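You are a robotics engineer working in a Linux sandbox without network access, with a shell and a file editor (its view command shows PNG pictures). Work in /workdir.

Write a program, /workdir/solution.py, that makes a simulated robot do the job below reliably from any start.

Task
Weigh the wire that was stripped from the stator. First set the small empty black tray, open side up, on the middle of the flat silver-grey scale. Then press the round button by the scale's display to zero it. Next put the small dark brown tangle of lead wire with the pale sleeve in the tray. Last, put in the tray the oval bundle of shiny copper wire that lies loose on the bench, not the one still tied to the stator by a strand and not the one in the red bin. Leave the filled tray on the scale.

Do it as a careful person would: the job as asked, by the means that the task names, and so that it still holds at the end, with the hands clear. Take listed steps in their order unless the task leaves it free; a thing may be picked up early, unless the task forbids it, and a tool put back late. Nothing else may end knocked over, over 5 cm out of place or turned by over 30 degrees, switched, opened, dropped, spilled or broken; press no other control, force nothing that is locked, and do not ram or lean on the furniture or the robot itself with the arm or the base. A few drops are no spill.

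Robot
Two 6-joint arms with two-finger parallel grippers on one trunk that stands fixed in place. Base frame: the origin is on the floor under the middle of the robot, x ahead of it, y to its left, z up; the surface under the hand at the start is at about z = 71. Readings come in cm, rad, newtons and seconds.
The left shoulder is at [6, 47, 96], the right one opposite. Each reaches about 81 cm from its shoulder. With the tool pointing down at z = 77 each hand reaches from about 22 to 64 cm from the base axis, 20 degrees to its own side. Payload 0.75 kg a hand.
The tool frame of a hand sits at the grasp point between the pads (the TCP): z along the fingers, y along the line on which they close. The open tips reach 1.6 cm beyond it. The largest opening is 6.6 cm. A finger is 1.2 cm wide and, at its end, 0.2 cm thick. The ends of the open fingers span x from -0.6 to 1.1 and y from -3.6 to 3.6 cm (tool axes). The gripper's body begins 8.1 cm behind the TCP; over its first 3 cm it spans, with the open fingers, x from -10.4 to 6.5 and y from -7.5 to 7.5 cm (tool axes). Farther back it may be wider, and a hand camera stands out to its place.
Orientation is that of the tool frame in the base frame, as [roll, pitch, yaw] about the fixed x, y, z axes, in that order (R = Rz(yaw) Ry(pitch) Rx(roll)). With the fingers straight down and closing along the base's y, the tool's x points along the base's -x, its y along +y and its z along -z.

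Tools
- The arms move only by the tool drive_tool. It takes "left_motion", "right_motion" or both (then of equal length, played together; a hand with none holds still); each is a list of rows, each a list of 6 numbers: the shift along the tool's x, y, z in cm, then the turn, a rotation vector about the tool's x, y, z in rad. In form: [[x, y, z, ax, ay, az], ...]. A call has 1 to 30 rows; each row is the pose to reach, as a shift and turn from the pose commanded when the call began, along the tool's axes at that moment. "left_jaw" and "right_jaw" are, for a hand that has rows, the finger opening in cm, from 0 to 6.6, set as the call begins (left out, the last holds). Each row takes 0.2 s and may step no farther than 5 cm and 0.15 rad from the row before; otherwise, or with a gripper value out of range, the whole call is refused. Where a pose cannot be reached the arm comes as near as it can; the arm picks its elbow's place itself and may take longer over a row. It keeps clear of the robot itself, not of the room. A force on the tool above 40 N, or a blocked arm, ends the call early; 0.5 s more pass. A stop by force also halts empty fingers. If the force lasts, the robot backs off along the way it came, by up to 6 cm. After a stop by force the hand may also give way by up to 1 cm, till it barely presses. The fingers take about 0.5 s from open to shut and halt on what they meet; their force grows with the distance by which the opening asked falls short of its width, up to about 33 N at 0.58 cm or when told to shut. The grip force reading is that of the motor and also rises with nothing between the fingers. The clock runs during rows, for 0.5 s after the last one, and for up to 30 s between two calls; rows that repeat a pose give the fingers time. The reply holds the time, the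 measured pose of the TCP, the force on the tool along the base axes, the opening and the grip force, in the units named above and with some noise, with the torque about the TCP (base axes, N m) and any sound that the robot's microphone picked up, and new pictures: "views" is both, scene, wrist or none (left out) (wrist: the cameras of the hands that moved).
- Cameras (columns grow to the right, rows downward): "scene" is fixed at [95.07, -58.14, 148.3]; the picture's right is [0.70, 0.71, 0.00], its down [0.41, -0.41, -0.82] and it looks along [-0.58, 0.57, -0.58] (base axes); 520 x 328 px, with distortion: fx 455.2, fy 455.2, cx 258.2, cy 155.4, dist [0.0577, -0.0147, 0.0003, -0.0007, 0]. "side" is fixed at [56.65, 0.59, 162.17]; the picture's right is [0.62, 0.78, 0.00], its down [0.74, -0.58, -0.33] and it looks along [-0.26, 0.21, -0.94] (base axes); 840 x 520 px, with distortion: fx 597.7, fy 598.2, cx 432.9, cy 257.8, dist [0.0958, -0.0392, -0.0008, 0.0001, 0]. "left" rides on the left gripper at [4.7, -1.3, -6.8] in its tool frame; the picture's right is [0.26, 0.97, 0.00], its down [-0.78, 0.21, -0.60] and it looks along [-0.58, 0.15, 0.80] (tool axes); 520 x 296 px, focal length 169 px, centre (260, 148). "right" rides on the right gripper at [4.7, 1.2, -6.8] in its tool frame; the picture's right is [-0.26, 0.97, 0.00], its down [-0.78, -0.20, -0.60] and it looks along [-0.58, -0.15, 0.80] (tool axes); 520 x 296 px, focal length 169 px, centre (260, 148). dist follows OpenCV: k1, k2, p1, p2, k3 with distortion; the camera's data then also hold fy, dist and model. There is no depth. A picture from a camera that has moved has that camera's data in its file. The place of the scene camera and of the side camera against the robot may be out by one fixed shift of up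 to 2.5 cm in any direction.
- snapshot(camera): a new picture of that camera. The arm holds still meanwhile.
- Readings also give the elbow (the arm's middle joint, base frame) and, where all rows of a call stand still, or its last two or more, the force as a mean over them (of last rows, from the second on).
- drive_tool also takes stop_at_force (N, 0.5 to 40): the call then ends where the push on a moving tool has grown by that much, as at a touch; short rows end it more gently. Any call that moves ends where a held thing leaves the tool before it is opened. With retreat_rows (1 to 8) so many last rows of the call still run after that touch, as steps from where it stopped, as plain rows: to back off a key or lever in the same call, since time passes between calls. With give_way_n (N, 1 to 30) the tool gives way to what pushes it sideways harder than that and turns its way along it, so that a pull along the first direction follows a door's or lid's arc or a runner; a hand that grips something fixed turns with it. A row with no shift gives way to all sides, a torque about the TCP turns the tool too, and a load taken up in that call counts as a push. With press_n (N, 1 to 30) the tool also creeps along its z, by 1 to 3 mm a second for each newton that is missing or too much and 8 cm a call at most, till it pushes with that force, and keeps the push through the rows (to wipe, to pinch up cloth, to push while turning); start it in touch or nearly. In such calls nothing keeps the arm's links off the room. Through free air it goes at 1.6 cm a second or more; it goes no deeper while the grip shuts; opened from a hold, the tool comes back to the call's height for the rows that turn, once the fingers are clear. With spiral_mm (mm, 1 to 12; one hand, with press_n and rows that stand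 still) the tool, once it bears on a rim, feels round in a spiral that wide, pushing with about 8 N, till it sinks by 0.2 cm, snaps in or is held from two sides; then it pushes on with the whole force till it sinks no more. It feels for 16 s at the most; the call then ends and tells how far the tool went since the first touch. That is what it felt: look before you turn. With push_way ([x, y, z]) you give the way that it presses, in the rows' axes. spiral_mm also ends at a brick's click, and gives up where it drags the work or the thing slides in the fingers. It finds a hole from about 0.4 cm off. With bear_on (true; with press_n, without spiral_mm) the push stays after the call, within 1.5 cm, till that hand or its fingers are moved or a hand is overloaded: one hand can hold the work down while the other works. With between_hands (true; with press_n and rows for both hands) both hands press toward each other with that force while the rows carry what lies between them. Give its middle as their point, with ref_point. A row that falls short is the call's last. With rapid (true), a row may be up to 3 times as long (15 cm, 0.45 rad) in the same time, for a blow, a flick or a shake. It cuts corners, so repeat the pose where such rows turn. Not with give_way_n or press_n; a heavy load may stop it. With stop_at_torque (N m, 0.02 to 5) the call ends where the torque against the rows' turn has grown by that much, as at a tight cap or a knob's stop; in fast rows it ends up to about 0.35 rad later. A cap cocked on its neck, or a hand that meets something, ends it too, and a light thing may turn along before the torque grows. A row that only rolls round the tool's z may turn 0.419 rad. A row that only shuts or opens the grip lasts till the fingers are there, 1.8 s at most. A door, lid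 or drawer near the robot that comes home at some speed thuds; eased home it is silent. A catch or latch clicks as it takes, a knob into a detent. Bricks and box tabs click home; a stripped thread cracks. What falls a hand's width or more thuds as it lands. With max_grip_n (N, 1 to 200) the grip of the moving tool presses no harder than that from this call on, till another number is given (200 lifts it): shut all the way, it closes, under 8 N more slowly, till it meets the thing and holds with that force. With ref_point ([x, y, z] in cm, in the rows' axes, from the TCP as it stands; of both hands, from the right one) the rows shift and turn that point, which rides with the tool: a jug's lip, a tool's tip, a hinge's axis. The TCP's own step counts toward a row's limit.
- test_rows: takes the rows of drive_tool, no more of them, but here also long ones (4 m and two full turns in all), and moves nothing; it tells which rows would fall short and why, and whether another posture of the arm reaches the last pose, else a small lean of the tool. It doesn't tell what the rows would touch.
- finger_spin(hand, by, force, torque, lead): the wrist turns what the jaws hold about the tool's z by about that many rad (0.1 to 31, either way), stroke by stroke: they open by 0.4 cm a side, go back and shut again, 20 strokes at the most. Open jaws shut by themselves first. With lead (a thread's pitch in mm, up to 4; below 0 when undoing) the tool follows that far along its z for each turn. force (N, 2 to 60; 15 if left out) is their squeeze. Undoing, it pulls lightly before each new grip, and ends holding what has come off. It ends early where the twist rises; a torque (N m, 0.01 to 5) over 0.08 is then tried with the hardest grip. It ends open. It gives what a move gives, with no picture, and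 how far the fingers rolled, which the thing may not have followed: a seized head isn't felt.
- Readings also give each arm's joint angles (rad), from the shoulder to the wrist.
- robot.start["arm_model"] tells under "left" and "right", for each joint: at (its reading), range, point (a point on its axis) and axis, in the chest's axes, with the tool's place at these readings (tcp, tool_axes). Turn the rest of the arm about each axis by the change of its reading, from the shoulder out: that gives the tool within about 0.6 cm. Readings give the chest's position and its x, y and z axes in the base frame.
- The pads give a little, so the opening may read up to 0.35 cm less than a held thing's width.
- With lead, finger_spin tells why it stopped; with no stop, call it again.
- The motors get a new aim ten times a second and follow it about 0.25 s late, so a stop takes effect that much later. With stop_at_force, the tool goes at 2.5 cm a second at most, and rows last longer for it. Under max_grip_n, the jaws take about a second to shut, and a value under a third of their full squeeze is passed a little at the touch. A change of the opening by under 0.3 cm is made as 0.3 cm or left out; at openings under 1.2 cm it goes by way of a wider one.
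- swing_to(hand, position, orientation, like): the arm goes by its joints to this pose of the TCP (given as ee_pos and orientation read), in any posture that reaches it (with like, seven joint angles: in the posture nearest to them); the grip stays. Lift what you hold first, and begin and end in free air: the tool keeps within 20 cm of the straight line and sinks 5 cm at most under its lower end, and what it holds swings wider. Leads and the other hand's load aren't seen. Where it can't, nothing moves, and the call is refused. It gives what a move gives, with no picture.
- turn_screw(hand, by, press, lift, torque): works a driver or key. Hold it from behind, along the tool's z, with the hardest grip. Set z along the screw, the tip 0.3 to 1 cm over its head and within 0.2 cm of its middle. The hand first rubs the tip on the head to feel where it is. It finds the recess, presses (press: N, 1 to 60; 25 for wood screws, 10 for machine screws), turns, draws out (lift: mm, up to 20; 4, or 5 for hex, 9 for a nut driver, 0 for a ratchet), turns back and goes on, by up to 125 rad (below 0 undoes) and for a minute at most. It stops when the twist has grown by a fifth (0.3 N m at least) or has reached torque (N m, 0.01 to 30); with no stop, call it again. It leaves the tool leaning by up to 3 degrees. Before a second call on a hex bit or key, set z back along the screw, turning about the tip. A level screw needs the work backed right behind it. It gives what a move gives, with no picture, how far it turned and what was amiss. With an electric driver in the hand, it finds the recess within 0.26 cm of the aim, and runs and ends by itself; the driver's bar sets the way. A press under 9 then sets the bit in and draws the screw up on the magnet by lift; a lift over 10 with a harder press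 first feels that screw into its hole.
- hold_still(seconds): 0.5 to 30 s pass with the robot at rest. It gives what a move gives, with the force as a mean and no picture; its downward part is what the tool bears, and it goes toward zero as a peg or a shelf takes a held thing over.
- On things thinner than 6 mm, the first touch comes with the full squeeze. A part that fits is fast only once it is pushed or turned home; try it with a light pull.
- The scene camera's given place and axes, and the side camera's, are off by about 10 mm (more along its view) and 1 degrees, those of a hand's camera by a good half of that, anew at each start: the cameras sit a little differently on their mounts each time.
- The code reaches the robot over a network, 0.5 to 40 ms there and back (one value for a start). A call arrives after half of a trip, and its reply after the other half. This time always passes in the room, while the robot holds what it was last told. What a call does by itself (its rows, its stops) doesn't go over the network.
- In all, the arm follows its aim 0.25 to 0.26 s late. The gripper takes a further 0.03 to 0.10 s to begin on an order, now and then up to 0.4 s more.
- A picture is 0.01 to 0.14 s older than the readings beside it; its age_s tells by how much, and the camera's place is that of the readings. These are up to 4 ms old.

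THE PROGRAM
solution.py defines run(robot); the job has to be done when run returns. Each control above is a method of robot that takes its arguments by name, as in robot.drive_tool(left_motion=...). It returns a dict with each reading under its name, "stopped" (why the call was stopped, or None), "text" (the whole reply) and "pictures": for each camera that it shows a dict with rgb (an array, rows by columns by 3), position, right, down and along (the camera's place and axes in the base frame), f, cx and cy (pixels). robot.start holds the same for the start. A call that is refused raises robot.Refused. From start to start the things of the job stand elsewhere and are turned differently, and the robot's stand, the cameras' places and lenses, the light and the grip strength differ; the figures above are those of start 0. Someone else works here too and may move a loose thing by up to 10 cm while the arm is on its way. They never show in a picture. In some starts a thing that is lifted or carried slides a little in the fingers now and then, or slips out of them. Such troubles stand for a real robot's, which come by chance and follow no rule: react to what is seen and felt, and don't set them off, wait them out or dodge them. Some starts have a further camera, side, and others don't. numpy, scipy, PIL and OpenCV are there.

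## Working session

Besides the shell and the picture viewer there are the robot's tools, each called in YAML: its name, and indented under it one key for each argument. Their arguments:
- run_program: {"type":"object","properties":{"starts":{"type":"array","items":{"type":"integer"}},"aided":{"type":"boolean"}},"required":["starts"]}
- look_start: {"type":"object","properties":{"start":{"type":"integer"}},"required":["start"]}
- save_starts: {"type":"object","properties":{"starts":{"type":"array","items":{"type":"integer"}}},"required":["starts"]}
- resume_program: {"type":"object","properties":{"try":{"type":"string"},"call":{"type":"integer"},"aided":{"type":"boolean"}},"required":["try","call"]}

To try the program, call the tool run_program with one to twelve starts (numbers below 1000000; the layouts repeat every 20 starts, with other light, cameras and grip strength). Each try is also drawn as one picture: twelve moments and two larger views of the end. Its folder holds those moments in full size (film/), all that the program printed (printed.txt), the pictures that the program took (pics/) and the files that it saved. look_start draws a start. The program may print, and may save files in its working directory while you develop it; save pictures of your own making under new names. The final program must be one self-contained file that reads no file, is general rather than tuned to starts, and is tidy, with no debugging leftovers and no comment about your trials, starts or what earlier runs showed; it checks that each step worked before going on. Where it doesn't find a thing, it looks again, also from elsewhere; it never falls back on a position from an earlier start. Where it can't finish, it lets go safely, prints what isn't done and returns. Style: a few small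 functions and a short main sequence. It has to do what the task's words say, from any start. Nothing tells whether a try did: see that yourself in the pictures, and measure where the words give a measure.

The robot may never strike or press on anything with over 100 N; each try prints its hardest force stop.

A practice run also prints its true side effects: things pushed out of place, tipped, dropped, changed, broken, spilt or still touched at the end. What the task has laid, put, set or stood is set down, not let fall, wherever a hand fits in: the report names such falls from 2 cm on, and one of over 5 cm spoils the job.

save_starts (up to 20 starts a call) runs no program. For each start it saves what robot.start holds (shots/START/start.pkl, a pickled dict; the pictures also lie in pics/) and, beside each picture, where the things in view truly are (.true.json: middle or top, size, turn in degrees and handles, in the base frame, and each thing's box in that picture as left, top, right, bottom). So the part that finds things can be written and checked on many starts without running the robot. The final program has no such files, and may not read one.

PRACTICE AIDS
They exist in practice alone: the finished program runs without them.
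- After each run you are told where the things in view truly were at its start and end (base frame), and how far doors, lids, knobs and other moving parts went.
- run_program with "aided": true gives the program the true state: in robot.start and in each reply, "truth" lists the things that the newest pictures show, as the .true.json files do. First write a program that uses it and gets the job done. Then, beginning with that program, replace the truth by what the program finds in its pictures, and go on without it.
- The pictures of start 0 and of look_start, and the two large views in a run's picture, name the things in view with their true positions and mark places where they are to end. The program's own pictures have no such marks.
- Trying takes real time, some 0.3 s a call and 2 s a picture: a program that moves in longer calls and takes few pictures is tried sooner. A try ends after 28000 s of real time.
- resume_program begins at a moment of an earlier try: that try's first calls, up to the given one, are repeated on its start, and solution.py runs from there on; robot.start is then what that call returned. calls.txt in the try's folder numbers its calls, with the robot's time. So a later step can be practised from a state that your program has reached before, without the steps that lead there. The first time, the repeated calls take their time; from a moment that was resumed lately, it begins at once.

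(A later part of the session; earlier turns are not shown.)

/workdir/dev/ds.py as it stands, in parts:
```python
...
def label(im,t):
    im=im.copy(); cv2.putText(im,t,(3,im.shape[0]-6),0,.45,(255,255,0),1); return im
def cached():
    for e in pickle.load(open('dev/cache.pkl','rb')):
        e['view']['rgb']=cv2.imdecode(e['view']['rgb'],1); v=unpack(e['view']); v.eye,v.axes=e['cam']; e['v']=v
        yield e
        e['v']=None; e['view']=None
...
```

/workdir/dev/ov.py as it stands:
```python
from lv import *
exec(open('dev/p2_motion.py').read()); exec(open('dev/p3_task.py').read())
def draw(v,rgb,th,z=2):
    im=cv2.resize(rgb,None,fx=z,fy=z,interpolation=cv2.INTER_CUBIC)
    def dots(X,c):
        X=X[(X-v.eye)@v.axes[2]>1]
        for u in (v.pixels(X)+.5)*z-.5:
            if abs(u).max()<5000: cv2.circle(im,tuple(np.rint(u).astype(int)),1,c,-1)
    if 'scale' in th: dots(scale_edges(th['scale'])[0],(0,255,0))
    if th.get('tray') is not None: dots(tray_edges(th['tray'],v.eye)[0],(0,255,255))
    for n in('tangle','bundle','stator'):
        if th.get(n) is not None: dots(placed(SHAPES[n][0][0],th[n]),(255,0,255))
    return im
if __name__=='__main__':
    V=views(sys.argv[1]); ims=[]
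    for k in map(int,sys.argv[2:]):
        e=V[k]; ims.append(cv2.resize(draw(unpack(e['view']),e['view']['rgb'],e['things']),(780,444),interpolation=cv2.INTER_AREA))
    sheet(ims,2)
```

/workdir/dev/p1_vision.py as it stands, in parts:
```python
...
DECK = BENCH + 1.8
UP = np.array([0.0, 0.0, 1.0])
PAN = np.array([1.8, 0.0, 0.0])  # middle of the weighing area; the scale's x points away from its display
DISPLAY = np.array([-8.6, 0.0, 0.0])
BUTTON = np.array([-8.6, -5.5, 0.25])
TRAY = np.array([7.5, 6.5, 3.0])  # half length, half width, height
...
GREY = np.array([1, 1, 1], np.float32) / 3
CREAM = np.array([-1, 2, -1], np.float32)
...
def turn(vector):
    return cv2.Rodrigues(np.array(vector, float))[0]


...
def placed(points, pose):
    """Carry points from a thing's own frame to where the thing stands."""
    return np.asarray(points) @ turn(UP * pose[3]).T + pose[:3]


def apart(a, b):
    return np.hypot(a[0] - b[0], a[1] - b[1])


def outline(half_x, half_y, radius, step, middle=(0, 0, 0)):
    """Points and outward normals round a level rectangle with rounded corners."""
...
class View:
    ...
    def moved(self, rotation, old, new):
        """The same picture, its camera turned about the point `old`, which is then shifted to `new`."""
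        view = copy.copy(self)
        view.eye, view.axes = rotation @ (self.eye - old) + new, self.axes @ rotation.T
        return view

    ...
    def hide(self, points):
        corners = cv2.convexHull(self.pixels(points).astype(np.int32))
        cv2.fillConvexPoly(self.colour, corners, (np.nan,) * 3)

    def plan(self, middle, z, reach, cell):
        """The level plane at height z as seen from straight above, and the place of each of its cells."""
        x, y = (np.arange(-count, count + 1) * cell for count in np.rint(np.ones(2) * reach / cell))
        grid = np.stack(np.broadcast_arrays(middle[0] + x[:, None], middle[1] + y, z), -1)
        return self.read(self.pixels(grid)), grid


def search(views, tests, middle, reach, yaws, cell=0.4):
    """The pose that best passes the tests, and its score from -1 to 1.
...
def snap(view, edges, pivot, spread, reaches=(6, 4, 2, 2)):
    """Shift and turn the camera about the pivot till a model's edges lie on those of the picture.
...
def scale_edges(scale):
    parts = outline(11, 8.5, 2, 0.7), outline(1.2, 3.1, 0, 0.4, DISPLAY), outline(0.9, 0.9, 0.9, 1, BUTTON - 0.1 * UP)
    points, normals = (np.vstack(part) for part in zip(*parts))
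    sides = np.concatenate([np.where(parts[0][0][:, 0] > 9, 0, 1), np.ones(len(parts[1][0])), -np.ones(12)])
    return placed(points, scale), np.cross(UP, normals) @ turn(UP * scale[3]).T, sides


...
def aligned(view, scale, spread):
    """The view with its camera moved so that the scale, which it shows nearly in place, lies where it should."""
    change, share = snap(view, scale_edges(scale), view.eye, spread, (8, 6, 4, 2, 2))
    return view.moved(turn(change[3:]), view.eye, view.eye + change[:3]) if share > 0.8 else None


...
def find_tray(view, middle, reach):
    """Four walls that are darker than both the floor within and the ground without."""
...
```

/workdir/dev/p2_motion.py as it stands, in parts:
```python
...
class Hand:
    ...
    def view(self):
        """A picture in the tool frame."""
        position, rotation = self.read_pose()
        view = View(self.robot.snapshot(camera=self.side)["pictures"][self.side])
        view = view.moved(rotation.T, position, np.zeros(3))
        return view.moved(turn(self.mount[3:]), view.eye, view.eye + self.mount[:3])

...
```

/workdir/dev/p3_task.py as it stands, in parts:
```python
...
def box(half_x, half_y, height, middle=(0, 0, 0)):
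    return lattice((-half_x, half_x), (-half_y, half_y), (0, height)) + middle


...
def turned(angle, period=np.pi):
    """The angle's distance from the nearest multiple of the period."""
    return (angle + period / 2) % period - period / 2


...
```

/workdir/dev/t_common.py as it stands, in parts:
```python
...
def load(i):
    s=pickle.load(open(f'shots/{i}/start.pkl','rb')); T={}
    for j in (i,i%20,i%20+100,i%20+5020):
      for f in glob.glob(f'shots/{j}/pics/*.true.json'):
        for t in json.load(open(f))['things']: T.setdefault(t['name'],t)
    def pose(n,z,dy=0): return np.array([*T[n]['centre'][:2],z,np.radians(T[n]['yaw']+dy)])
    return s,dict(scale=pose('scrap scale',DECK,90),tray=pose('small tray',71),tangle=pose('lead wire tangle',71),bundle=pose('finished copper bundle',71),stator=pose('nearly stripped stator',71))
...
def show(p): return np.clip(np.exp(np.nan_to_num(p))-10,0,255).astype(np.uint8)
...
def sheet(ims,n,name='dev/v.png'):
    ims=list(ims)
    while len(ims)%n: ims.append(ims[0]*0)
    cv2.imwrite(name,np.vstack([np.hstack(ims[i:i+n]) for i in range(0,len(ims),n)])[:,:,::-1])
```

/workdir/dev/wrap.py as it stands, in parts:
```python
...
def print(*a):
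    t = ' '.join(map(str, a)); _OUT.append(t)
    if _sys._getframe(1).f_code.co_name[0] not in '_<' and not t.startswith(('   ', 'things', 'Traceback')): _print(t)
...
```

View /workdir/dev/v.png

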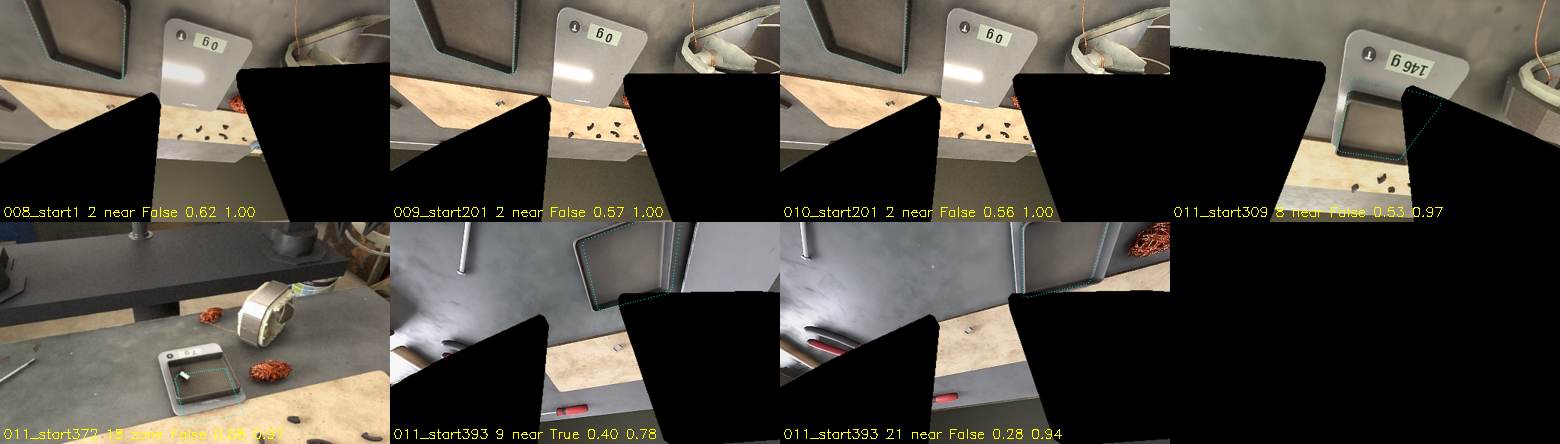

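```bash
cd /workdir; python - <<'E'
import sys,glob,re,pickle,numpy as np,json
sys.path.insert(0,'dev')
for d in sorted(glob.glob('runs/00[789]*')+glob.glob('runs/01*')):
    L=pickle.load(open(d+'/log.pkl','rb')); i=int(d.split('start')[1]); T={}
    for j in (i%20,i%20+100,i%20+5020):
      for f in glob.glob(f'shots/{j}/pics/*.true.json'):
        for t in json.load(open(f))['things']:
            if 'centre' in t: T.setdefault(t['name'],[]).append(t['centre'])
    ev={}
    for e in L:
        if e['kind']!='call': continue
        for t in e['reply'].get('truth') or []:
            if 'centre' not in t or t['name'] not in T: continue
            dd=np.linalg.norm(np.array(T[t['name']])-t['centre'],axis=1).min()
            if dd>1 and t['name'] not in ev: ev[t['name']]=f"#{e['n']} {dd:.1f}"
    print(d[5:],ev)
E
sed -n '/plan bundle/,$p' runs/011_start223/out.txt | cut -c1-220; ls runs/011_start223 runs/011_start223/pics | head -60
```

```text
007_start7 {'broken plastic piece': '#7 9.9', 'small tray': '#20 3.2', 'lead wire tangle': '#54 6.1'}
008_start1 {'small tray': '#21 3.4', 'broken plastic piece': '#22 9.9'}
008_start2 {'small tray': '#21 3.1', 'broken plastic piece': '#40 6.6', 'lead wire tangle': '#46 6.3', 'finished copper bundle': '#62 6.1'}
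008_start6 {'finished copper bundle': '#4 101.5', 'small tray': '#20 2.5', 'broken plastic piece': '#22 9.9', 'lead wire tangle': '#46 6.4'}
008_start7 {'broken plastic piece': '#7 9.9', 'small tray': '#32 3.7', 'lead wire tangle': '#74 6.2', 'finished copper bundle': '#94 6.0'}
009_start201 {}
009_start223 {}
009_start244 {'broken plastic piece': '#1 7.4'}
009_start265 {}
009_start288 {'copper lead snip': '#1 8.6', 'broken plastic piece': '#7 9.9'}
009_start309 {'copper lead snip': '#3 8.6'}
009_start330 {'copper lead snip': '#4 8.6', 'broken plastic piece': '#7 9.9'}
009_start351 {'finished copper bundle': '#4 104.1', 'broken plastic piece': '#7 9.9'}
010_start201 {'small tray': '#22 3.3', 'broken plastic piece': '#23 9.9', 'lead wire tangle': '#46 5.9', 'finished copper bundle': '#62 5.9'}
011_start223 {'small tray': '#21 3.6', 'broken plastic piece': '#22 9.9', 'lead wire tangle': '#46 6.2', 'finished copper bundle': '#62 6.0'}
011_start244 {'broken plastic piece': '#1 7.4', 'small tray': '#22 3.6', 'lead wire tangle': '#45 6.1', 'finished copper bundle': '#62 6.0'}
011_start265 {'small tray': '#23 3.3', 'broken plastic piece': '#24 9.9', 'lead wire tangle': '#47 5.9', 'finished copper bundle': '#64 5.8'}
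011_start288 {'copper lead snip': '#1 8.6', 'broken plastic piece': '#7 9.9', 'small tray': '#22 3.2', 'lead wire tangle': '#46 6.5', 'finished copper bundle': '#64 6.0'}
011_start309 {'copper lead snip': '#3 8.6', 'small tray': '#21 3.5', 'broken plastic piece': '#22 9.9', 'lead wire tangle': '#49 6.3', 'finished copper bundle': '#66 5.8'}
011_start330 {'copper lead snip': '#4 8.6', 'broken plastic piece': '#7 9.9', 'small tray': '#21 3.7', 'lead wire tangle': '#47 6.3', 'finished copper bundle': '#65 5.7'}
011_start351 {'finished copper bundle': '#4 104.1', 'broken plastic piece': '#7 9.9', 'small tray': '#21 3.4', 'lead wire tangle': '#47 6.2'}
011_start372 {'copper lead snip': '#3 8.6', 'small tray': '#22 3.4', 'broken plastic piece': '#23 9.9', 'lead wire tangle': '#64 6.4', 'finished copper bundle': '#90 5.7'}
011_start393 {'broken plastic piece': '#7 9.9', 'small tray': '#32 3.3', 'lead wire tangle': '#74 6.2', 'finished copper bundle': '#95 5.8'}
011_start414 {'broken plastic piece': '#3 9.9', 'small tray': '#35 3.7', 'lead wire tangle': '#60 6.2', 'finished copper bundle': '#76 1.3'}
plan bundle left pick [48.66 28.98 74.37] z [-0.39 -0.23 -0.89] x [ 0.06 -0.97  0.23] place [49.34  8.54 76.55] z [ 0.43 -0.12 -0.89] x [0.67 0.71 0.23]
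#56 t109 l put/carry/approach/look_from/travel 15 to [52.16 30.58 82.51] err [-0.12 -0.36  0.24] deg [-1.  -0.2 -0.4] F [-22.5   4.5   1.6] gap 6.6
find bundle put/carry/approach [47.45 27.8  71.   85.8 ]
#58 grip 6.6 -> 6.6 0.0
#59 t112 l put/carry/move 4 to [49.83 29.54 78.83] err [-0.06  0.1   0.16] deg [-0.1  0.2  0.4] F [ 4.  -0.1  5.8] gap 6.6
#60 t115 l put/carry/touch 9 to [47.86 28.45 74.37] err [ 0.2   0.11 -0.17] deg [0.  0.1 0.3] F [ 7.9 -0.6  6.2] gap 6.57
   TRUTH finished copper bundle [47.5, 26.5, 73.4] -91.0 8
#61 grip 0.0 -> 5.1 21.7
   TRUTH finished copper bundle [47.5, 26.5, 79.3] -90.0 7
#62 t118 l put/carry/move 6 to [47.86 28.45 80.87] err [ 0.09  0.15 -0.83] deg [0.3 0.5 0.1] F [ 9.1 -2.  -9. ] gap 5.1
   TRUTH finished copper bundle [48.5, 15.1, 82.3] 125.0 5
   TRUTH finished copper bundle [49.8, 7.3, 80.6] 44.0 7
#64 t130 l put/carry/set_down/travel 49 to [49.34  8.54 80.87] err [-0.09  0.34 -0.51] deg [ 1.2 -0.1  0.3] F [ 14.7 -17.4  -8.4] gap 5.1
   TRUTH finished copper bundle [50.0, 6.8, 81.4] 43.0 6
#65 t131 l put/carry/set_down/move 1 to [49.34  8.54 80.87] err [ 0.08 -0.1   0.26] deg [-0.4 -0.4 -0.2] F [  9.  -11.4  -9.8] gap 5.1
   TRUTH finished copper bundle [50.0, 6.6, 77.5] 43.0 6
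#67 t133 l put/carry/set_down/touch 8 to [49.34  8.54 76.45] err [ 0.16 -0.25  0.85] deg [-0.4 -0.2 -0.2] F [-5.7  5.3  5.3] gap 5.1
   TRUTH lead wire tangle [44.7, 5.2, 74.4] -121.0 0
   TRUTH finished copper bundle [50.1, 6.4, 75.7] 44.0 11
#68 grip 6.3 -> 6.3 0.3
   TRUTH finished copper bundle [49.9, 6.6, 75.5] 44.0 0
#69 t137 l put/carry/move 7 to [49.63  8.28 84.31] err [ 0.14 -0.07  0.33] deg [-0.  0. -0.] F [ 10.5 -12.   -5.6] gap 6.3
#70 t140 l put/settled/look_at/look_from/travel 7 to [51.17 15.81 95.8 ] err [-0.15  0.06  0.43] deg [-0.7 -0.1 -0.3] F [-25.4  16.1  -8.3] gap 6.3
find tray put/settled [ 47.32   8.39  72.8  176.05]
find bundle put/settled [  48.63    7.69   73.18 -138.87]
#72 t146 l park/travel 26 to [ 32.88  45.66 101.76] err [-0.19 -0.1   0.06] deg [-0.6 -0.2 -0. ] F [13.7 -1.2  1.3] gap 6.3
things {'bench': array([ 0.,  0., 71.,  0.]), 'plinth': array([ 0.06,  1.05, 71.  ,  0.  ]), 'scale': array([45.87,  9.76, 72.8 , -0.56]), 'stator': array([ 33.4 ,  32.49,  71.  , -53.56]), 'tray': array([ 47.32,   8.39,
runs/011_start223:
calls.txt
film
film.png
log.pkl
out.txt
pics
printed.txt
solution.py

runs/011_start223/pics:
000_left.json
000_left.png
000_right.json
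000_right.png
000_scene.json
000_scene.png
000_side.json
000_side.png
001_left.json
001_left.png
002_right.json
002_right.png
006_scene.json
006_scene.png
007_side.json
007_side.png
010_right.json
010_right.png
014_left.json
014_left.png
016_left.json
016_left.png
020_right.json
020_right.png
031_right.json
031_right.png
039_left.json
039_left.png
042_left.json
042_left.png
049_left.json
049_left.png
052_left.json
052_left.png
063_left.json
063_left.png
070_left.json
070_left.png
073_left.json
073_left.png
084_left.json
084_left.png
090_left.json
090_left.png
```

```bash
cd /workdir; cat > dev/d1.py <<'E'
from ds import *
def text(view,scale):
    v=view.moved(turn(-UP*scale[3]),scale[:3],np.zeros(3))
    return v.plan(DISPLAY,0,np.array([1.5,3.6]),.05)[0]
ims=[]
for e in cached():
    if e['hand'] and 'tare' in e['who']:
        v=e['v']; T=e['T']['tray']; v.hide(placed(box(*TRAY) * [1.04, 1.04, 1.1], T))
        a=aligned(v,e['scale'],[0.7, 0.7, 0.7, 0.02, 0.02, 0.02])
        p=text(a or v,e['scale'])
        ims.append(label(cv2.resize(show(p)[::-1,::-1],None,fx=1.3,fy=1.3),f"{e['run'][9:]} {a is not None} {0 if a is None else np.linalg.norm(a.eye-v.eye):.1f}"))
sheet(ims,8)
E
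python dev/d1.py
```

```text
(no output)
```

View /workdir/dev/v.png

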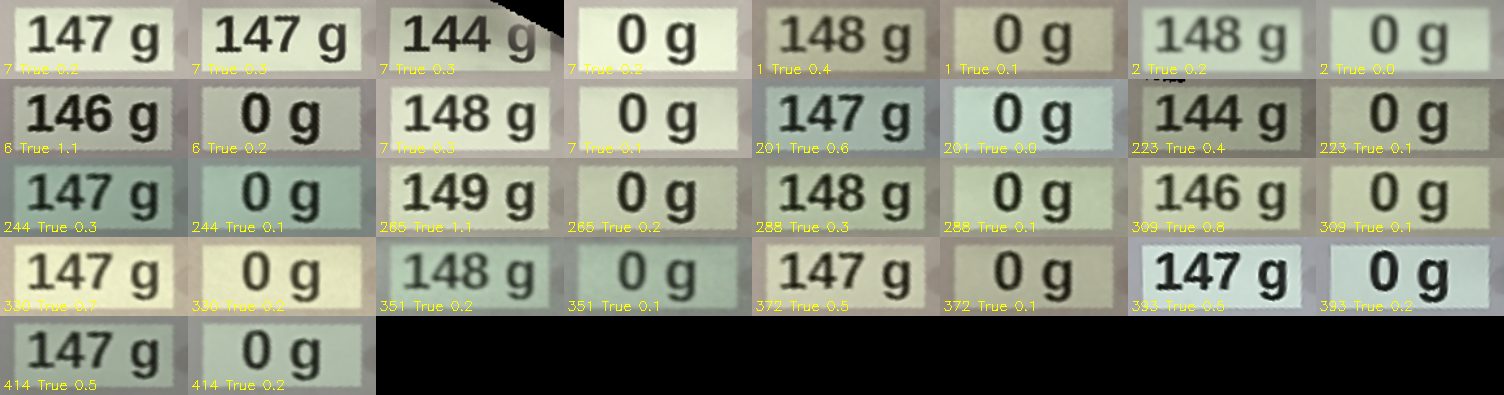

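```bash
cd /workdir; cat > dev/d2.py <<'E'
from ds import *
ims=[]
for e in cached():
    if e['hand'] and e['who'].endswith('set_down') and e['run'][:3]=='011' and e['run'][9:] in('223','288','330','351','393'):
        ims.append(label(cv2.resize(draw(e['v'],e['view']['rgb'],dict(tray=e['T']['tray'],scale=e['scale'])),(520,296),interpolation=cv2.INTER_AREA),f"{e['run']} {e['k']}"))
sheet(ims,3)
E
python dev/d2.py
```

```text
(no output)
```

View /workdir/dev/v.png

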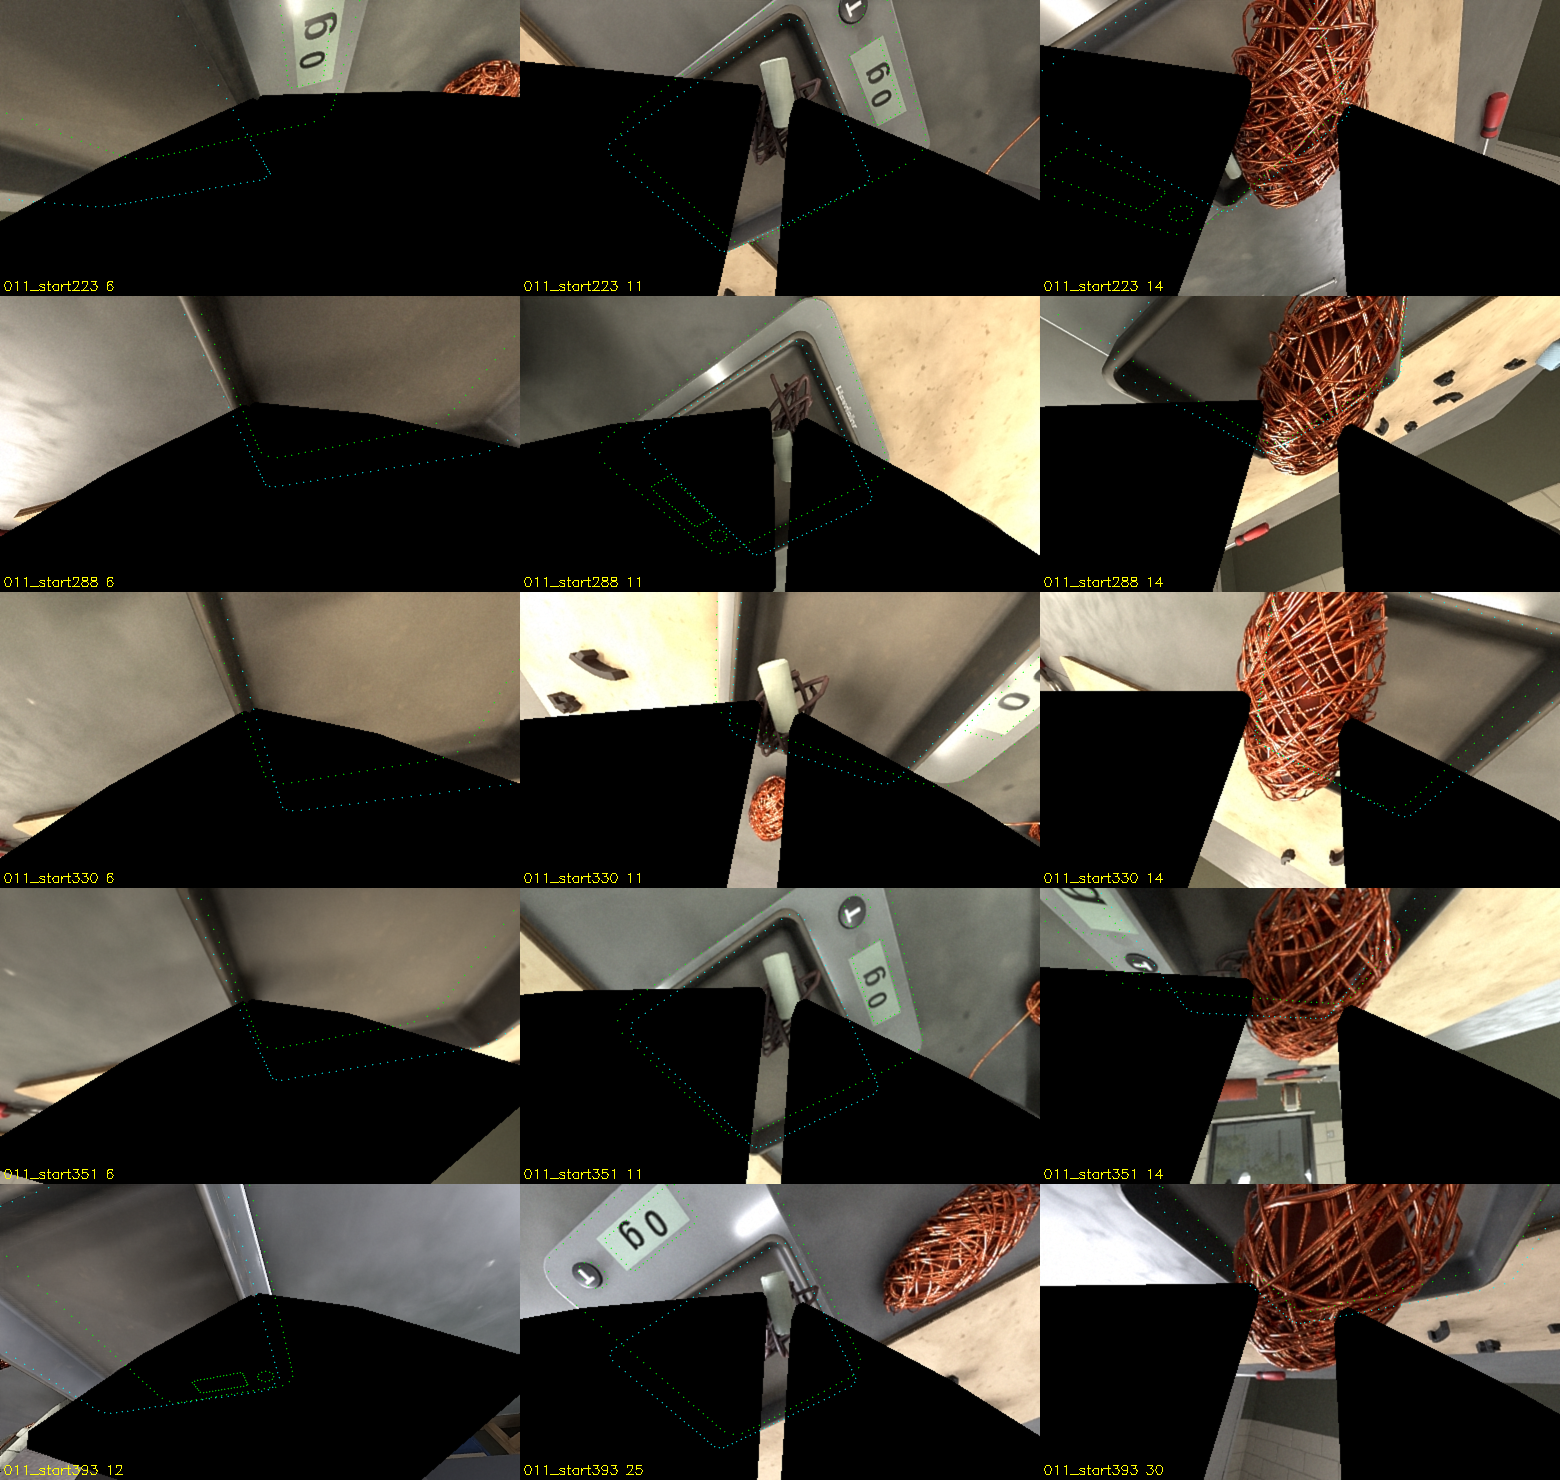

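```bash
cd /workdir; cat > dev/d3.py <<'E'
from ds import *
import json
def fs(view, middle, reach, yaws):
    rim, out = outline(11, 8.5, 2, 1.5)
    rim, out = rim[rim[:, 0] < 9], out[rim[:, 0] < 9]
    panel, beside = outline(1.2, 3.1, 0, 1.2, DISPLAY)
    knob, around = outline(0.9, 0.9, 0.9, 1, BUTTON)
    tests = [(rim - 0.8 * out, rim + 0.8 * out, GREY * 8), (panel - 0.5 * beside, panel + 0.7 * beside, CREAM * 15),
             (knob + 0.7 * around, knob - 0.4 * around, GREY * 5)]
    scale, score = search([view], tests, np.array([*middle[:2], DECK]), reach, np.radians(yaws))
    change, share = snap(view, scale_edges(scale), scale[:3], [1, 1, 1.5, 0.03, 0.03, 0.1], (8, 6, 4, 2, 2))
    return scale - [change[0], change[1], 0, change[5]], score, share
R=[]
for e in cached():
    if e['who'].endswith('settled/look_at/look_from'):
        sc=e['scale']; p,s,sh=fs(e['v'],sc,10,np.arange(0,360,5)); t=find_tray(e['v'],np.array([*placed(PAN,sc)]),10)
        r=[s,sh,apart(p,sc),abs(np.degrees(turned(p[3]-sc[3],2*np.pi)))]
        if t is not None and apart(p,sc)<3: r+=[apart(t,e['T']['tray']),apart(t[:2]-p[:2]+sc[:2],e['T']['tray'])]
        else: r+=[0,0]
        if s<.5 or sh<.72 or r[2]>1: print(e['run'],e['k'],np.array(r))
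        R.append(r)
print(len(R)); print(np.percentile(R,[0,10,50,90,100],axis=0).T)
F=[]
for d in sorted(glob.glob('runs/00[789]*')+glob.glob('runs/01*')):
    L=pickle.load(open(d+'/log.pkl','rb'))
    F.append(max(np.linalg.norm(e['reply'].get(s+'_force',[0])) for e in L if e['kind']=='call' for s in('left','right')))
    st=[e['reply']['stopped'][:40] for e in L if e['kind']=='call' and e['reply'].get('stopped')]
    if st: print(d,st)
print(np.round(F))
E
python dev/d3.py; head -30 runs/011_start223/calls.txt | cut -c1-100; cat runs/011_start223/pics/010_right.json | head -40
```

```text
008_start1 10 [  0.61   0.46   4.91 174.42   0.     0.  ]
008_start1 11 [  0.62   0.33   3.91 171.69   0.     0.  ]
008_start1 12 [  0.62   0.52   5.52 169.37   0.     0.  ]
008_start1 13 [  0.6    0.34   4.09 173.47   0.     0.  ]
008_start7 21 [ 0.48  0.43  2.93 90.4   0.73  3.48]
010_start201 12 [  0.43   0.34   4.83 165.39   0.     0.  ]
010_start201 15 [0.44 0.8  0.7  0.33 0.56 0.14]
011_start223 15 [0.55 0.74 2.11 1.27 1.14 1.14]
011_start265 16 [  0.49   0.46  10.1  161.37   0.     0.  ]
011_start309 16 [0.49 0.8  0.49 0.68 0.25 0.24]
011_start330 12 [0.52 0.66 1.13 1.54 0.29 0.84]
011_start330 15 [ 0.47  0.33  2.25 80.42  0.22  2.43]
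011_start351 7 [  0.53   0.45   4.94 179.48   0.     0.  ]
011_start351 12 [ 0.53  0.49  2.54 88.95  0.11  2.6 ]
011_start351 15 [0.45 0.89 0.19 0.77 0.18 0.02]
011_start393 26 [0.53 0.74 1.   2.33 0.22 0.84]
52
[[  0.43   0.49   0.59   0.78   0.88]
 [  0.33   0.45   0.86   0.94   0.99]
 [  0.01   0.06   0.38   4.07  10.1 ]
 [  0.01   0.09   0.78 164.99 179.48]
 [  0.     0.     0.16   0.56   1.14]
 [  0.     0.     0.09   0.84   3.48]]
runs/011_start372 ['stopped in row 7 (right hand): the held ']
runs/011_start414 ['stopped in row 5 (right hand): the held ', 'stopped in row 4 (left hand): the held t', 'stopped in row 4 (left hand): the held t']
[35. 35. 31. 32. 33. 30. 26. 35. 22. 36. 26. 28. 38. 35. 32. 36. 34. 35. 37. 35. 35. 31. 34. 36.]
1 0.1 s snapshot
2 0.2 s snapshot
3 3.0 s drive_tool
4 7.0 s drive_tool
5 7.0 s snapshot
6 7.0 s snapshot
7 12.0 s drive_tool
8 12.0 s snapshot
9 16.6 s drive_tool
10 20.1 s drive_tool
11 20.1 s snapshot
12 23.7 s drive_tool
13 23.7 s snapshot
14 27.2 s drive_tool
15 30.7 s drive_tool
16 30.7 s snapshot
17 32.5 s drive_tool
18 35.2 s drive_tool
19 37.8 s drive_tool
20 39.5 s drive_tool
21 41.0 s drive_tool
22 45.9 s drive_tool
23 46.8 s drive_tool
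24 46.8 s snapshot
25 48.3 s drive_tool
26 50.9 s drive_tool
27 52.8 s drive_tool
28 58.1 s drive_tool
29 62.0 s drive_tool
30 62.0 s snapshot
{"position": [29.14, 1.48, 97.89], "right": [-0.2664, 0.9627, 0.0461], "down": [0.6273, 0.137, 0.7666], "along": [0.7317, 0.2331, -0.6405], "f": 169.0, "cx": 260.0, "cy": 148.0, "age_s": 0.022}
```

```bash
cd /workdir; python - <<'E'
import glob,pickle,numpy as np
np.set_printoptions(precision=2,suppress=True,linewidth=200)
rows=[]
for d in sorted(glob.glob('runs/00[789]*')+glob.glob('runs/01*')):
    L=pickle.load(open(d+'/log.pkl','rb'))
    for e in L:
        if e['kind']=='call' and e['name']=='drive_tool':
            s='left' if 'left_motion' in e['kw'] else 'right'; r=e['reply']
            rows.append((np.linalg.norm(r[s+'_force']),d[5:],e['n'],s,np.array(r[s+'_force']),np.array(r[s+'_ee_pos']).round(),np.array(r[s+'_joint angles']),np.array(r[s+'_torque'])))
rows.sort(key=lambda r:-r[0])
print(len(rows),np.percentile([r[0] for r in rows],[10,50,90,99]))
for r in rows[:25]: print(round(r[0]),*r[1:])
E
cat runs/011_start223/printed.txt | tail
```

```text
969 [ 6.89 13.45 27.61 34.98]
38 009_start351 7 right [-15.7 -33.4  -8.6] [31.  4. 95.] [ 1.11  0.92  0.    0.48 -0.01  1.77  0.58] [ 0.31 -0.27 -0.04]
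37 011_start309 24 right [ 19.2  29.7 -10. ] [48.  1. 77.] [ 0.97  1.08  0.    0.83 -0.48  1.    1.21] [-0.33  0.23 -0.13]
36 011_start244 8 right [-21.6 -28.2  -8.1] [42. -3. 95.] [ 0.89  0.92  0.    0.48 -0.01  1.76 -0.16] [ 0.34 -0.19 -0.01]
36 009_start288 7 right [-17.  -30.7  -8. ] [35.  2. 95.] [ 1.04  0.91  0.    0.49 -0.01  1.76  0.52] [ 0.24 -0.21  0.  ]
36 011_start414 38 right [19.6 29.  -8. ] [43.  0. 78.] [ 0.97  1.05  0.    0.83 -0.23  1.15  1.  ] [-0.47  0.26 -0.12]
35 009_start244 8 right [-20.8 -27.4  -7.6] [42. -3. 95.] [ 0.89  0.93  0.    0.45 -0.01  1.78 -0.16] [ 0.24 -0.32 -0.05]
35 010_start201 63 left [-26.3  23.4  -0.5] [47.  7. 81.] [ 0.72  1.06  0.    0.66  0.15  1.52 -0.91] [-0.14 -0.3  -0.01]
35 011_start351 22 right [-20.1 -28.8   2.4] [43. -0. 78.] [ 0.95  1.04  0.    0.82 -0.18  1.18  0.97] [ 0.17 -0.29  0.11]
35 011_start330 61 left [ 29.7 -17.1  -7.5] [47. 16. 78.] [ 0.55  1.12  0.    0.71  0.24  1.72 -1.07] [ 0.06  0.29 -0.04]
35 008_start1 22 right [-23.3 -26.    3.3] [42.  8. 78.] [ 0.9   1.11  0.    0.76  0.41  0.94 -0.87] [ 0.14 -0.21 -0.13]
35 007_start7 67 left [-23.8  24.8  -6.3] [47.  5. 93.] [ 0.79  0.91  0.    0.57  0.04  1.62 -1.77] [-0.28 -0.34 -0.02]
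35 011_start288 36 left [-13.7  25.1  19.6] [33.  3. 74.] [ 1.04  0.86  0.    1.3  -0.04  0.98  1.12] [ 0.13  0.28 -0.06]
35 011_start309 37 left [-17.1  24.6  17.2] [37.  2. 75.] [0.95 0.92 0.   1.18 0.02 0.99 0.99] [ 0.17  0.16 -0.06]
34 011_start414 67 left [-18.4  27.7  -9.1] [39.  2. 96.] [ 0.95  0.76  0.    0.72 -0.02  1.59  2.04] [-0.38 -0.11 -0.04]
34 011_start288 54 left [-25.7  21.3  -8.6] [49. 12. 96.] [ 0.7   0.78  0.    0.69 -0.03  1.65 -1.86] [-0.21 -0.39  0.05]
34 011_start414 37 right [18.6 27.9 -7.6] [43.  0. 77.] [ 0.97  1.08  0.    0.78 -0.23  1.17  1.  ] [-0.5   0.12 -0.12]
34 011_start330 36 right [-15.4 -21.8  21.6] [33. -7. 74.] [ 0.99  0.75  0.    1.52 -0.04  0.85  0.98] [-0.11  0.13  0.04]
34 011_start351 55 left [-19.3  26.9  -9.1] [39.  2. 97.] [0.93 0.76 0.   0.72 0.06 1.61 2.07] [-0.37 -0.14 -0.05]
34 011_start414 79 left [-18.3  27.8  -7.9] [39.  2. 96.] [ 0.95  0.78  0.    0.71 -0.04  1.61  2.04] [-0.41 -0.1   0.01]
34 011_start351 58 left [-29.6  17.    1.1] [48. 22. 82.] [ 0.55  1.03  0.    0.77 -0.02  1.84  2.55] [-0.3  -0.31 -0.03]
34 007_start7 29 right [17.6 28.8 -3.7] [36.  3. 83.] [1.01 1.01 0.   0.71 0.04 1.41 2.6 ] [-0.28  0.17  0.01]
34 011_start265 49 left [ 24.6 -22.3  -6.3] [45.  5. 79.] [0.76 0.99 0.   0.87 0.21 1.25 1.47] [ 0.2   0.11 -0.07]
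34 011_start393 40 right [-20.8 -24.9  -9.1] [43. -4. 96.] [ 0.87  0.81  0.    0.64 -0.02  1.65 -0.67] [ 0.17 -0.29  0.04]
34 010_start201 53 left [-27.1  17.9  -8.7] [51. 14. 96.] [ 0.62  0.78  0.    0.69  0.04  1.64 -1.46] [-0.07 -0.32 -0.03]
33 008_start7 75 left [ 22.  -24.4  -5.6] [40.  6. 78.] [0.85 1.02 0.   0.85 0.05 1.49 0.12] [ 0.35  0.19 -0.11]
```

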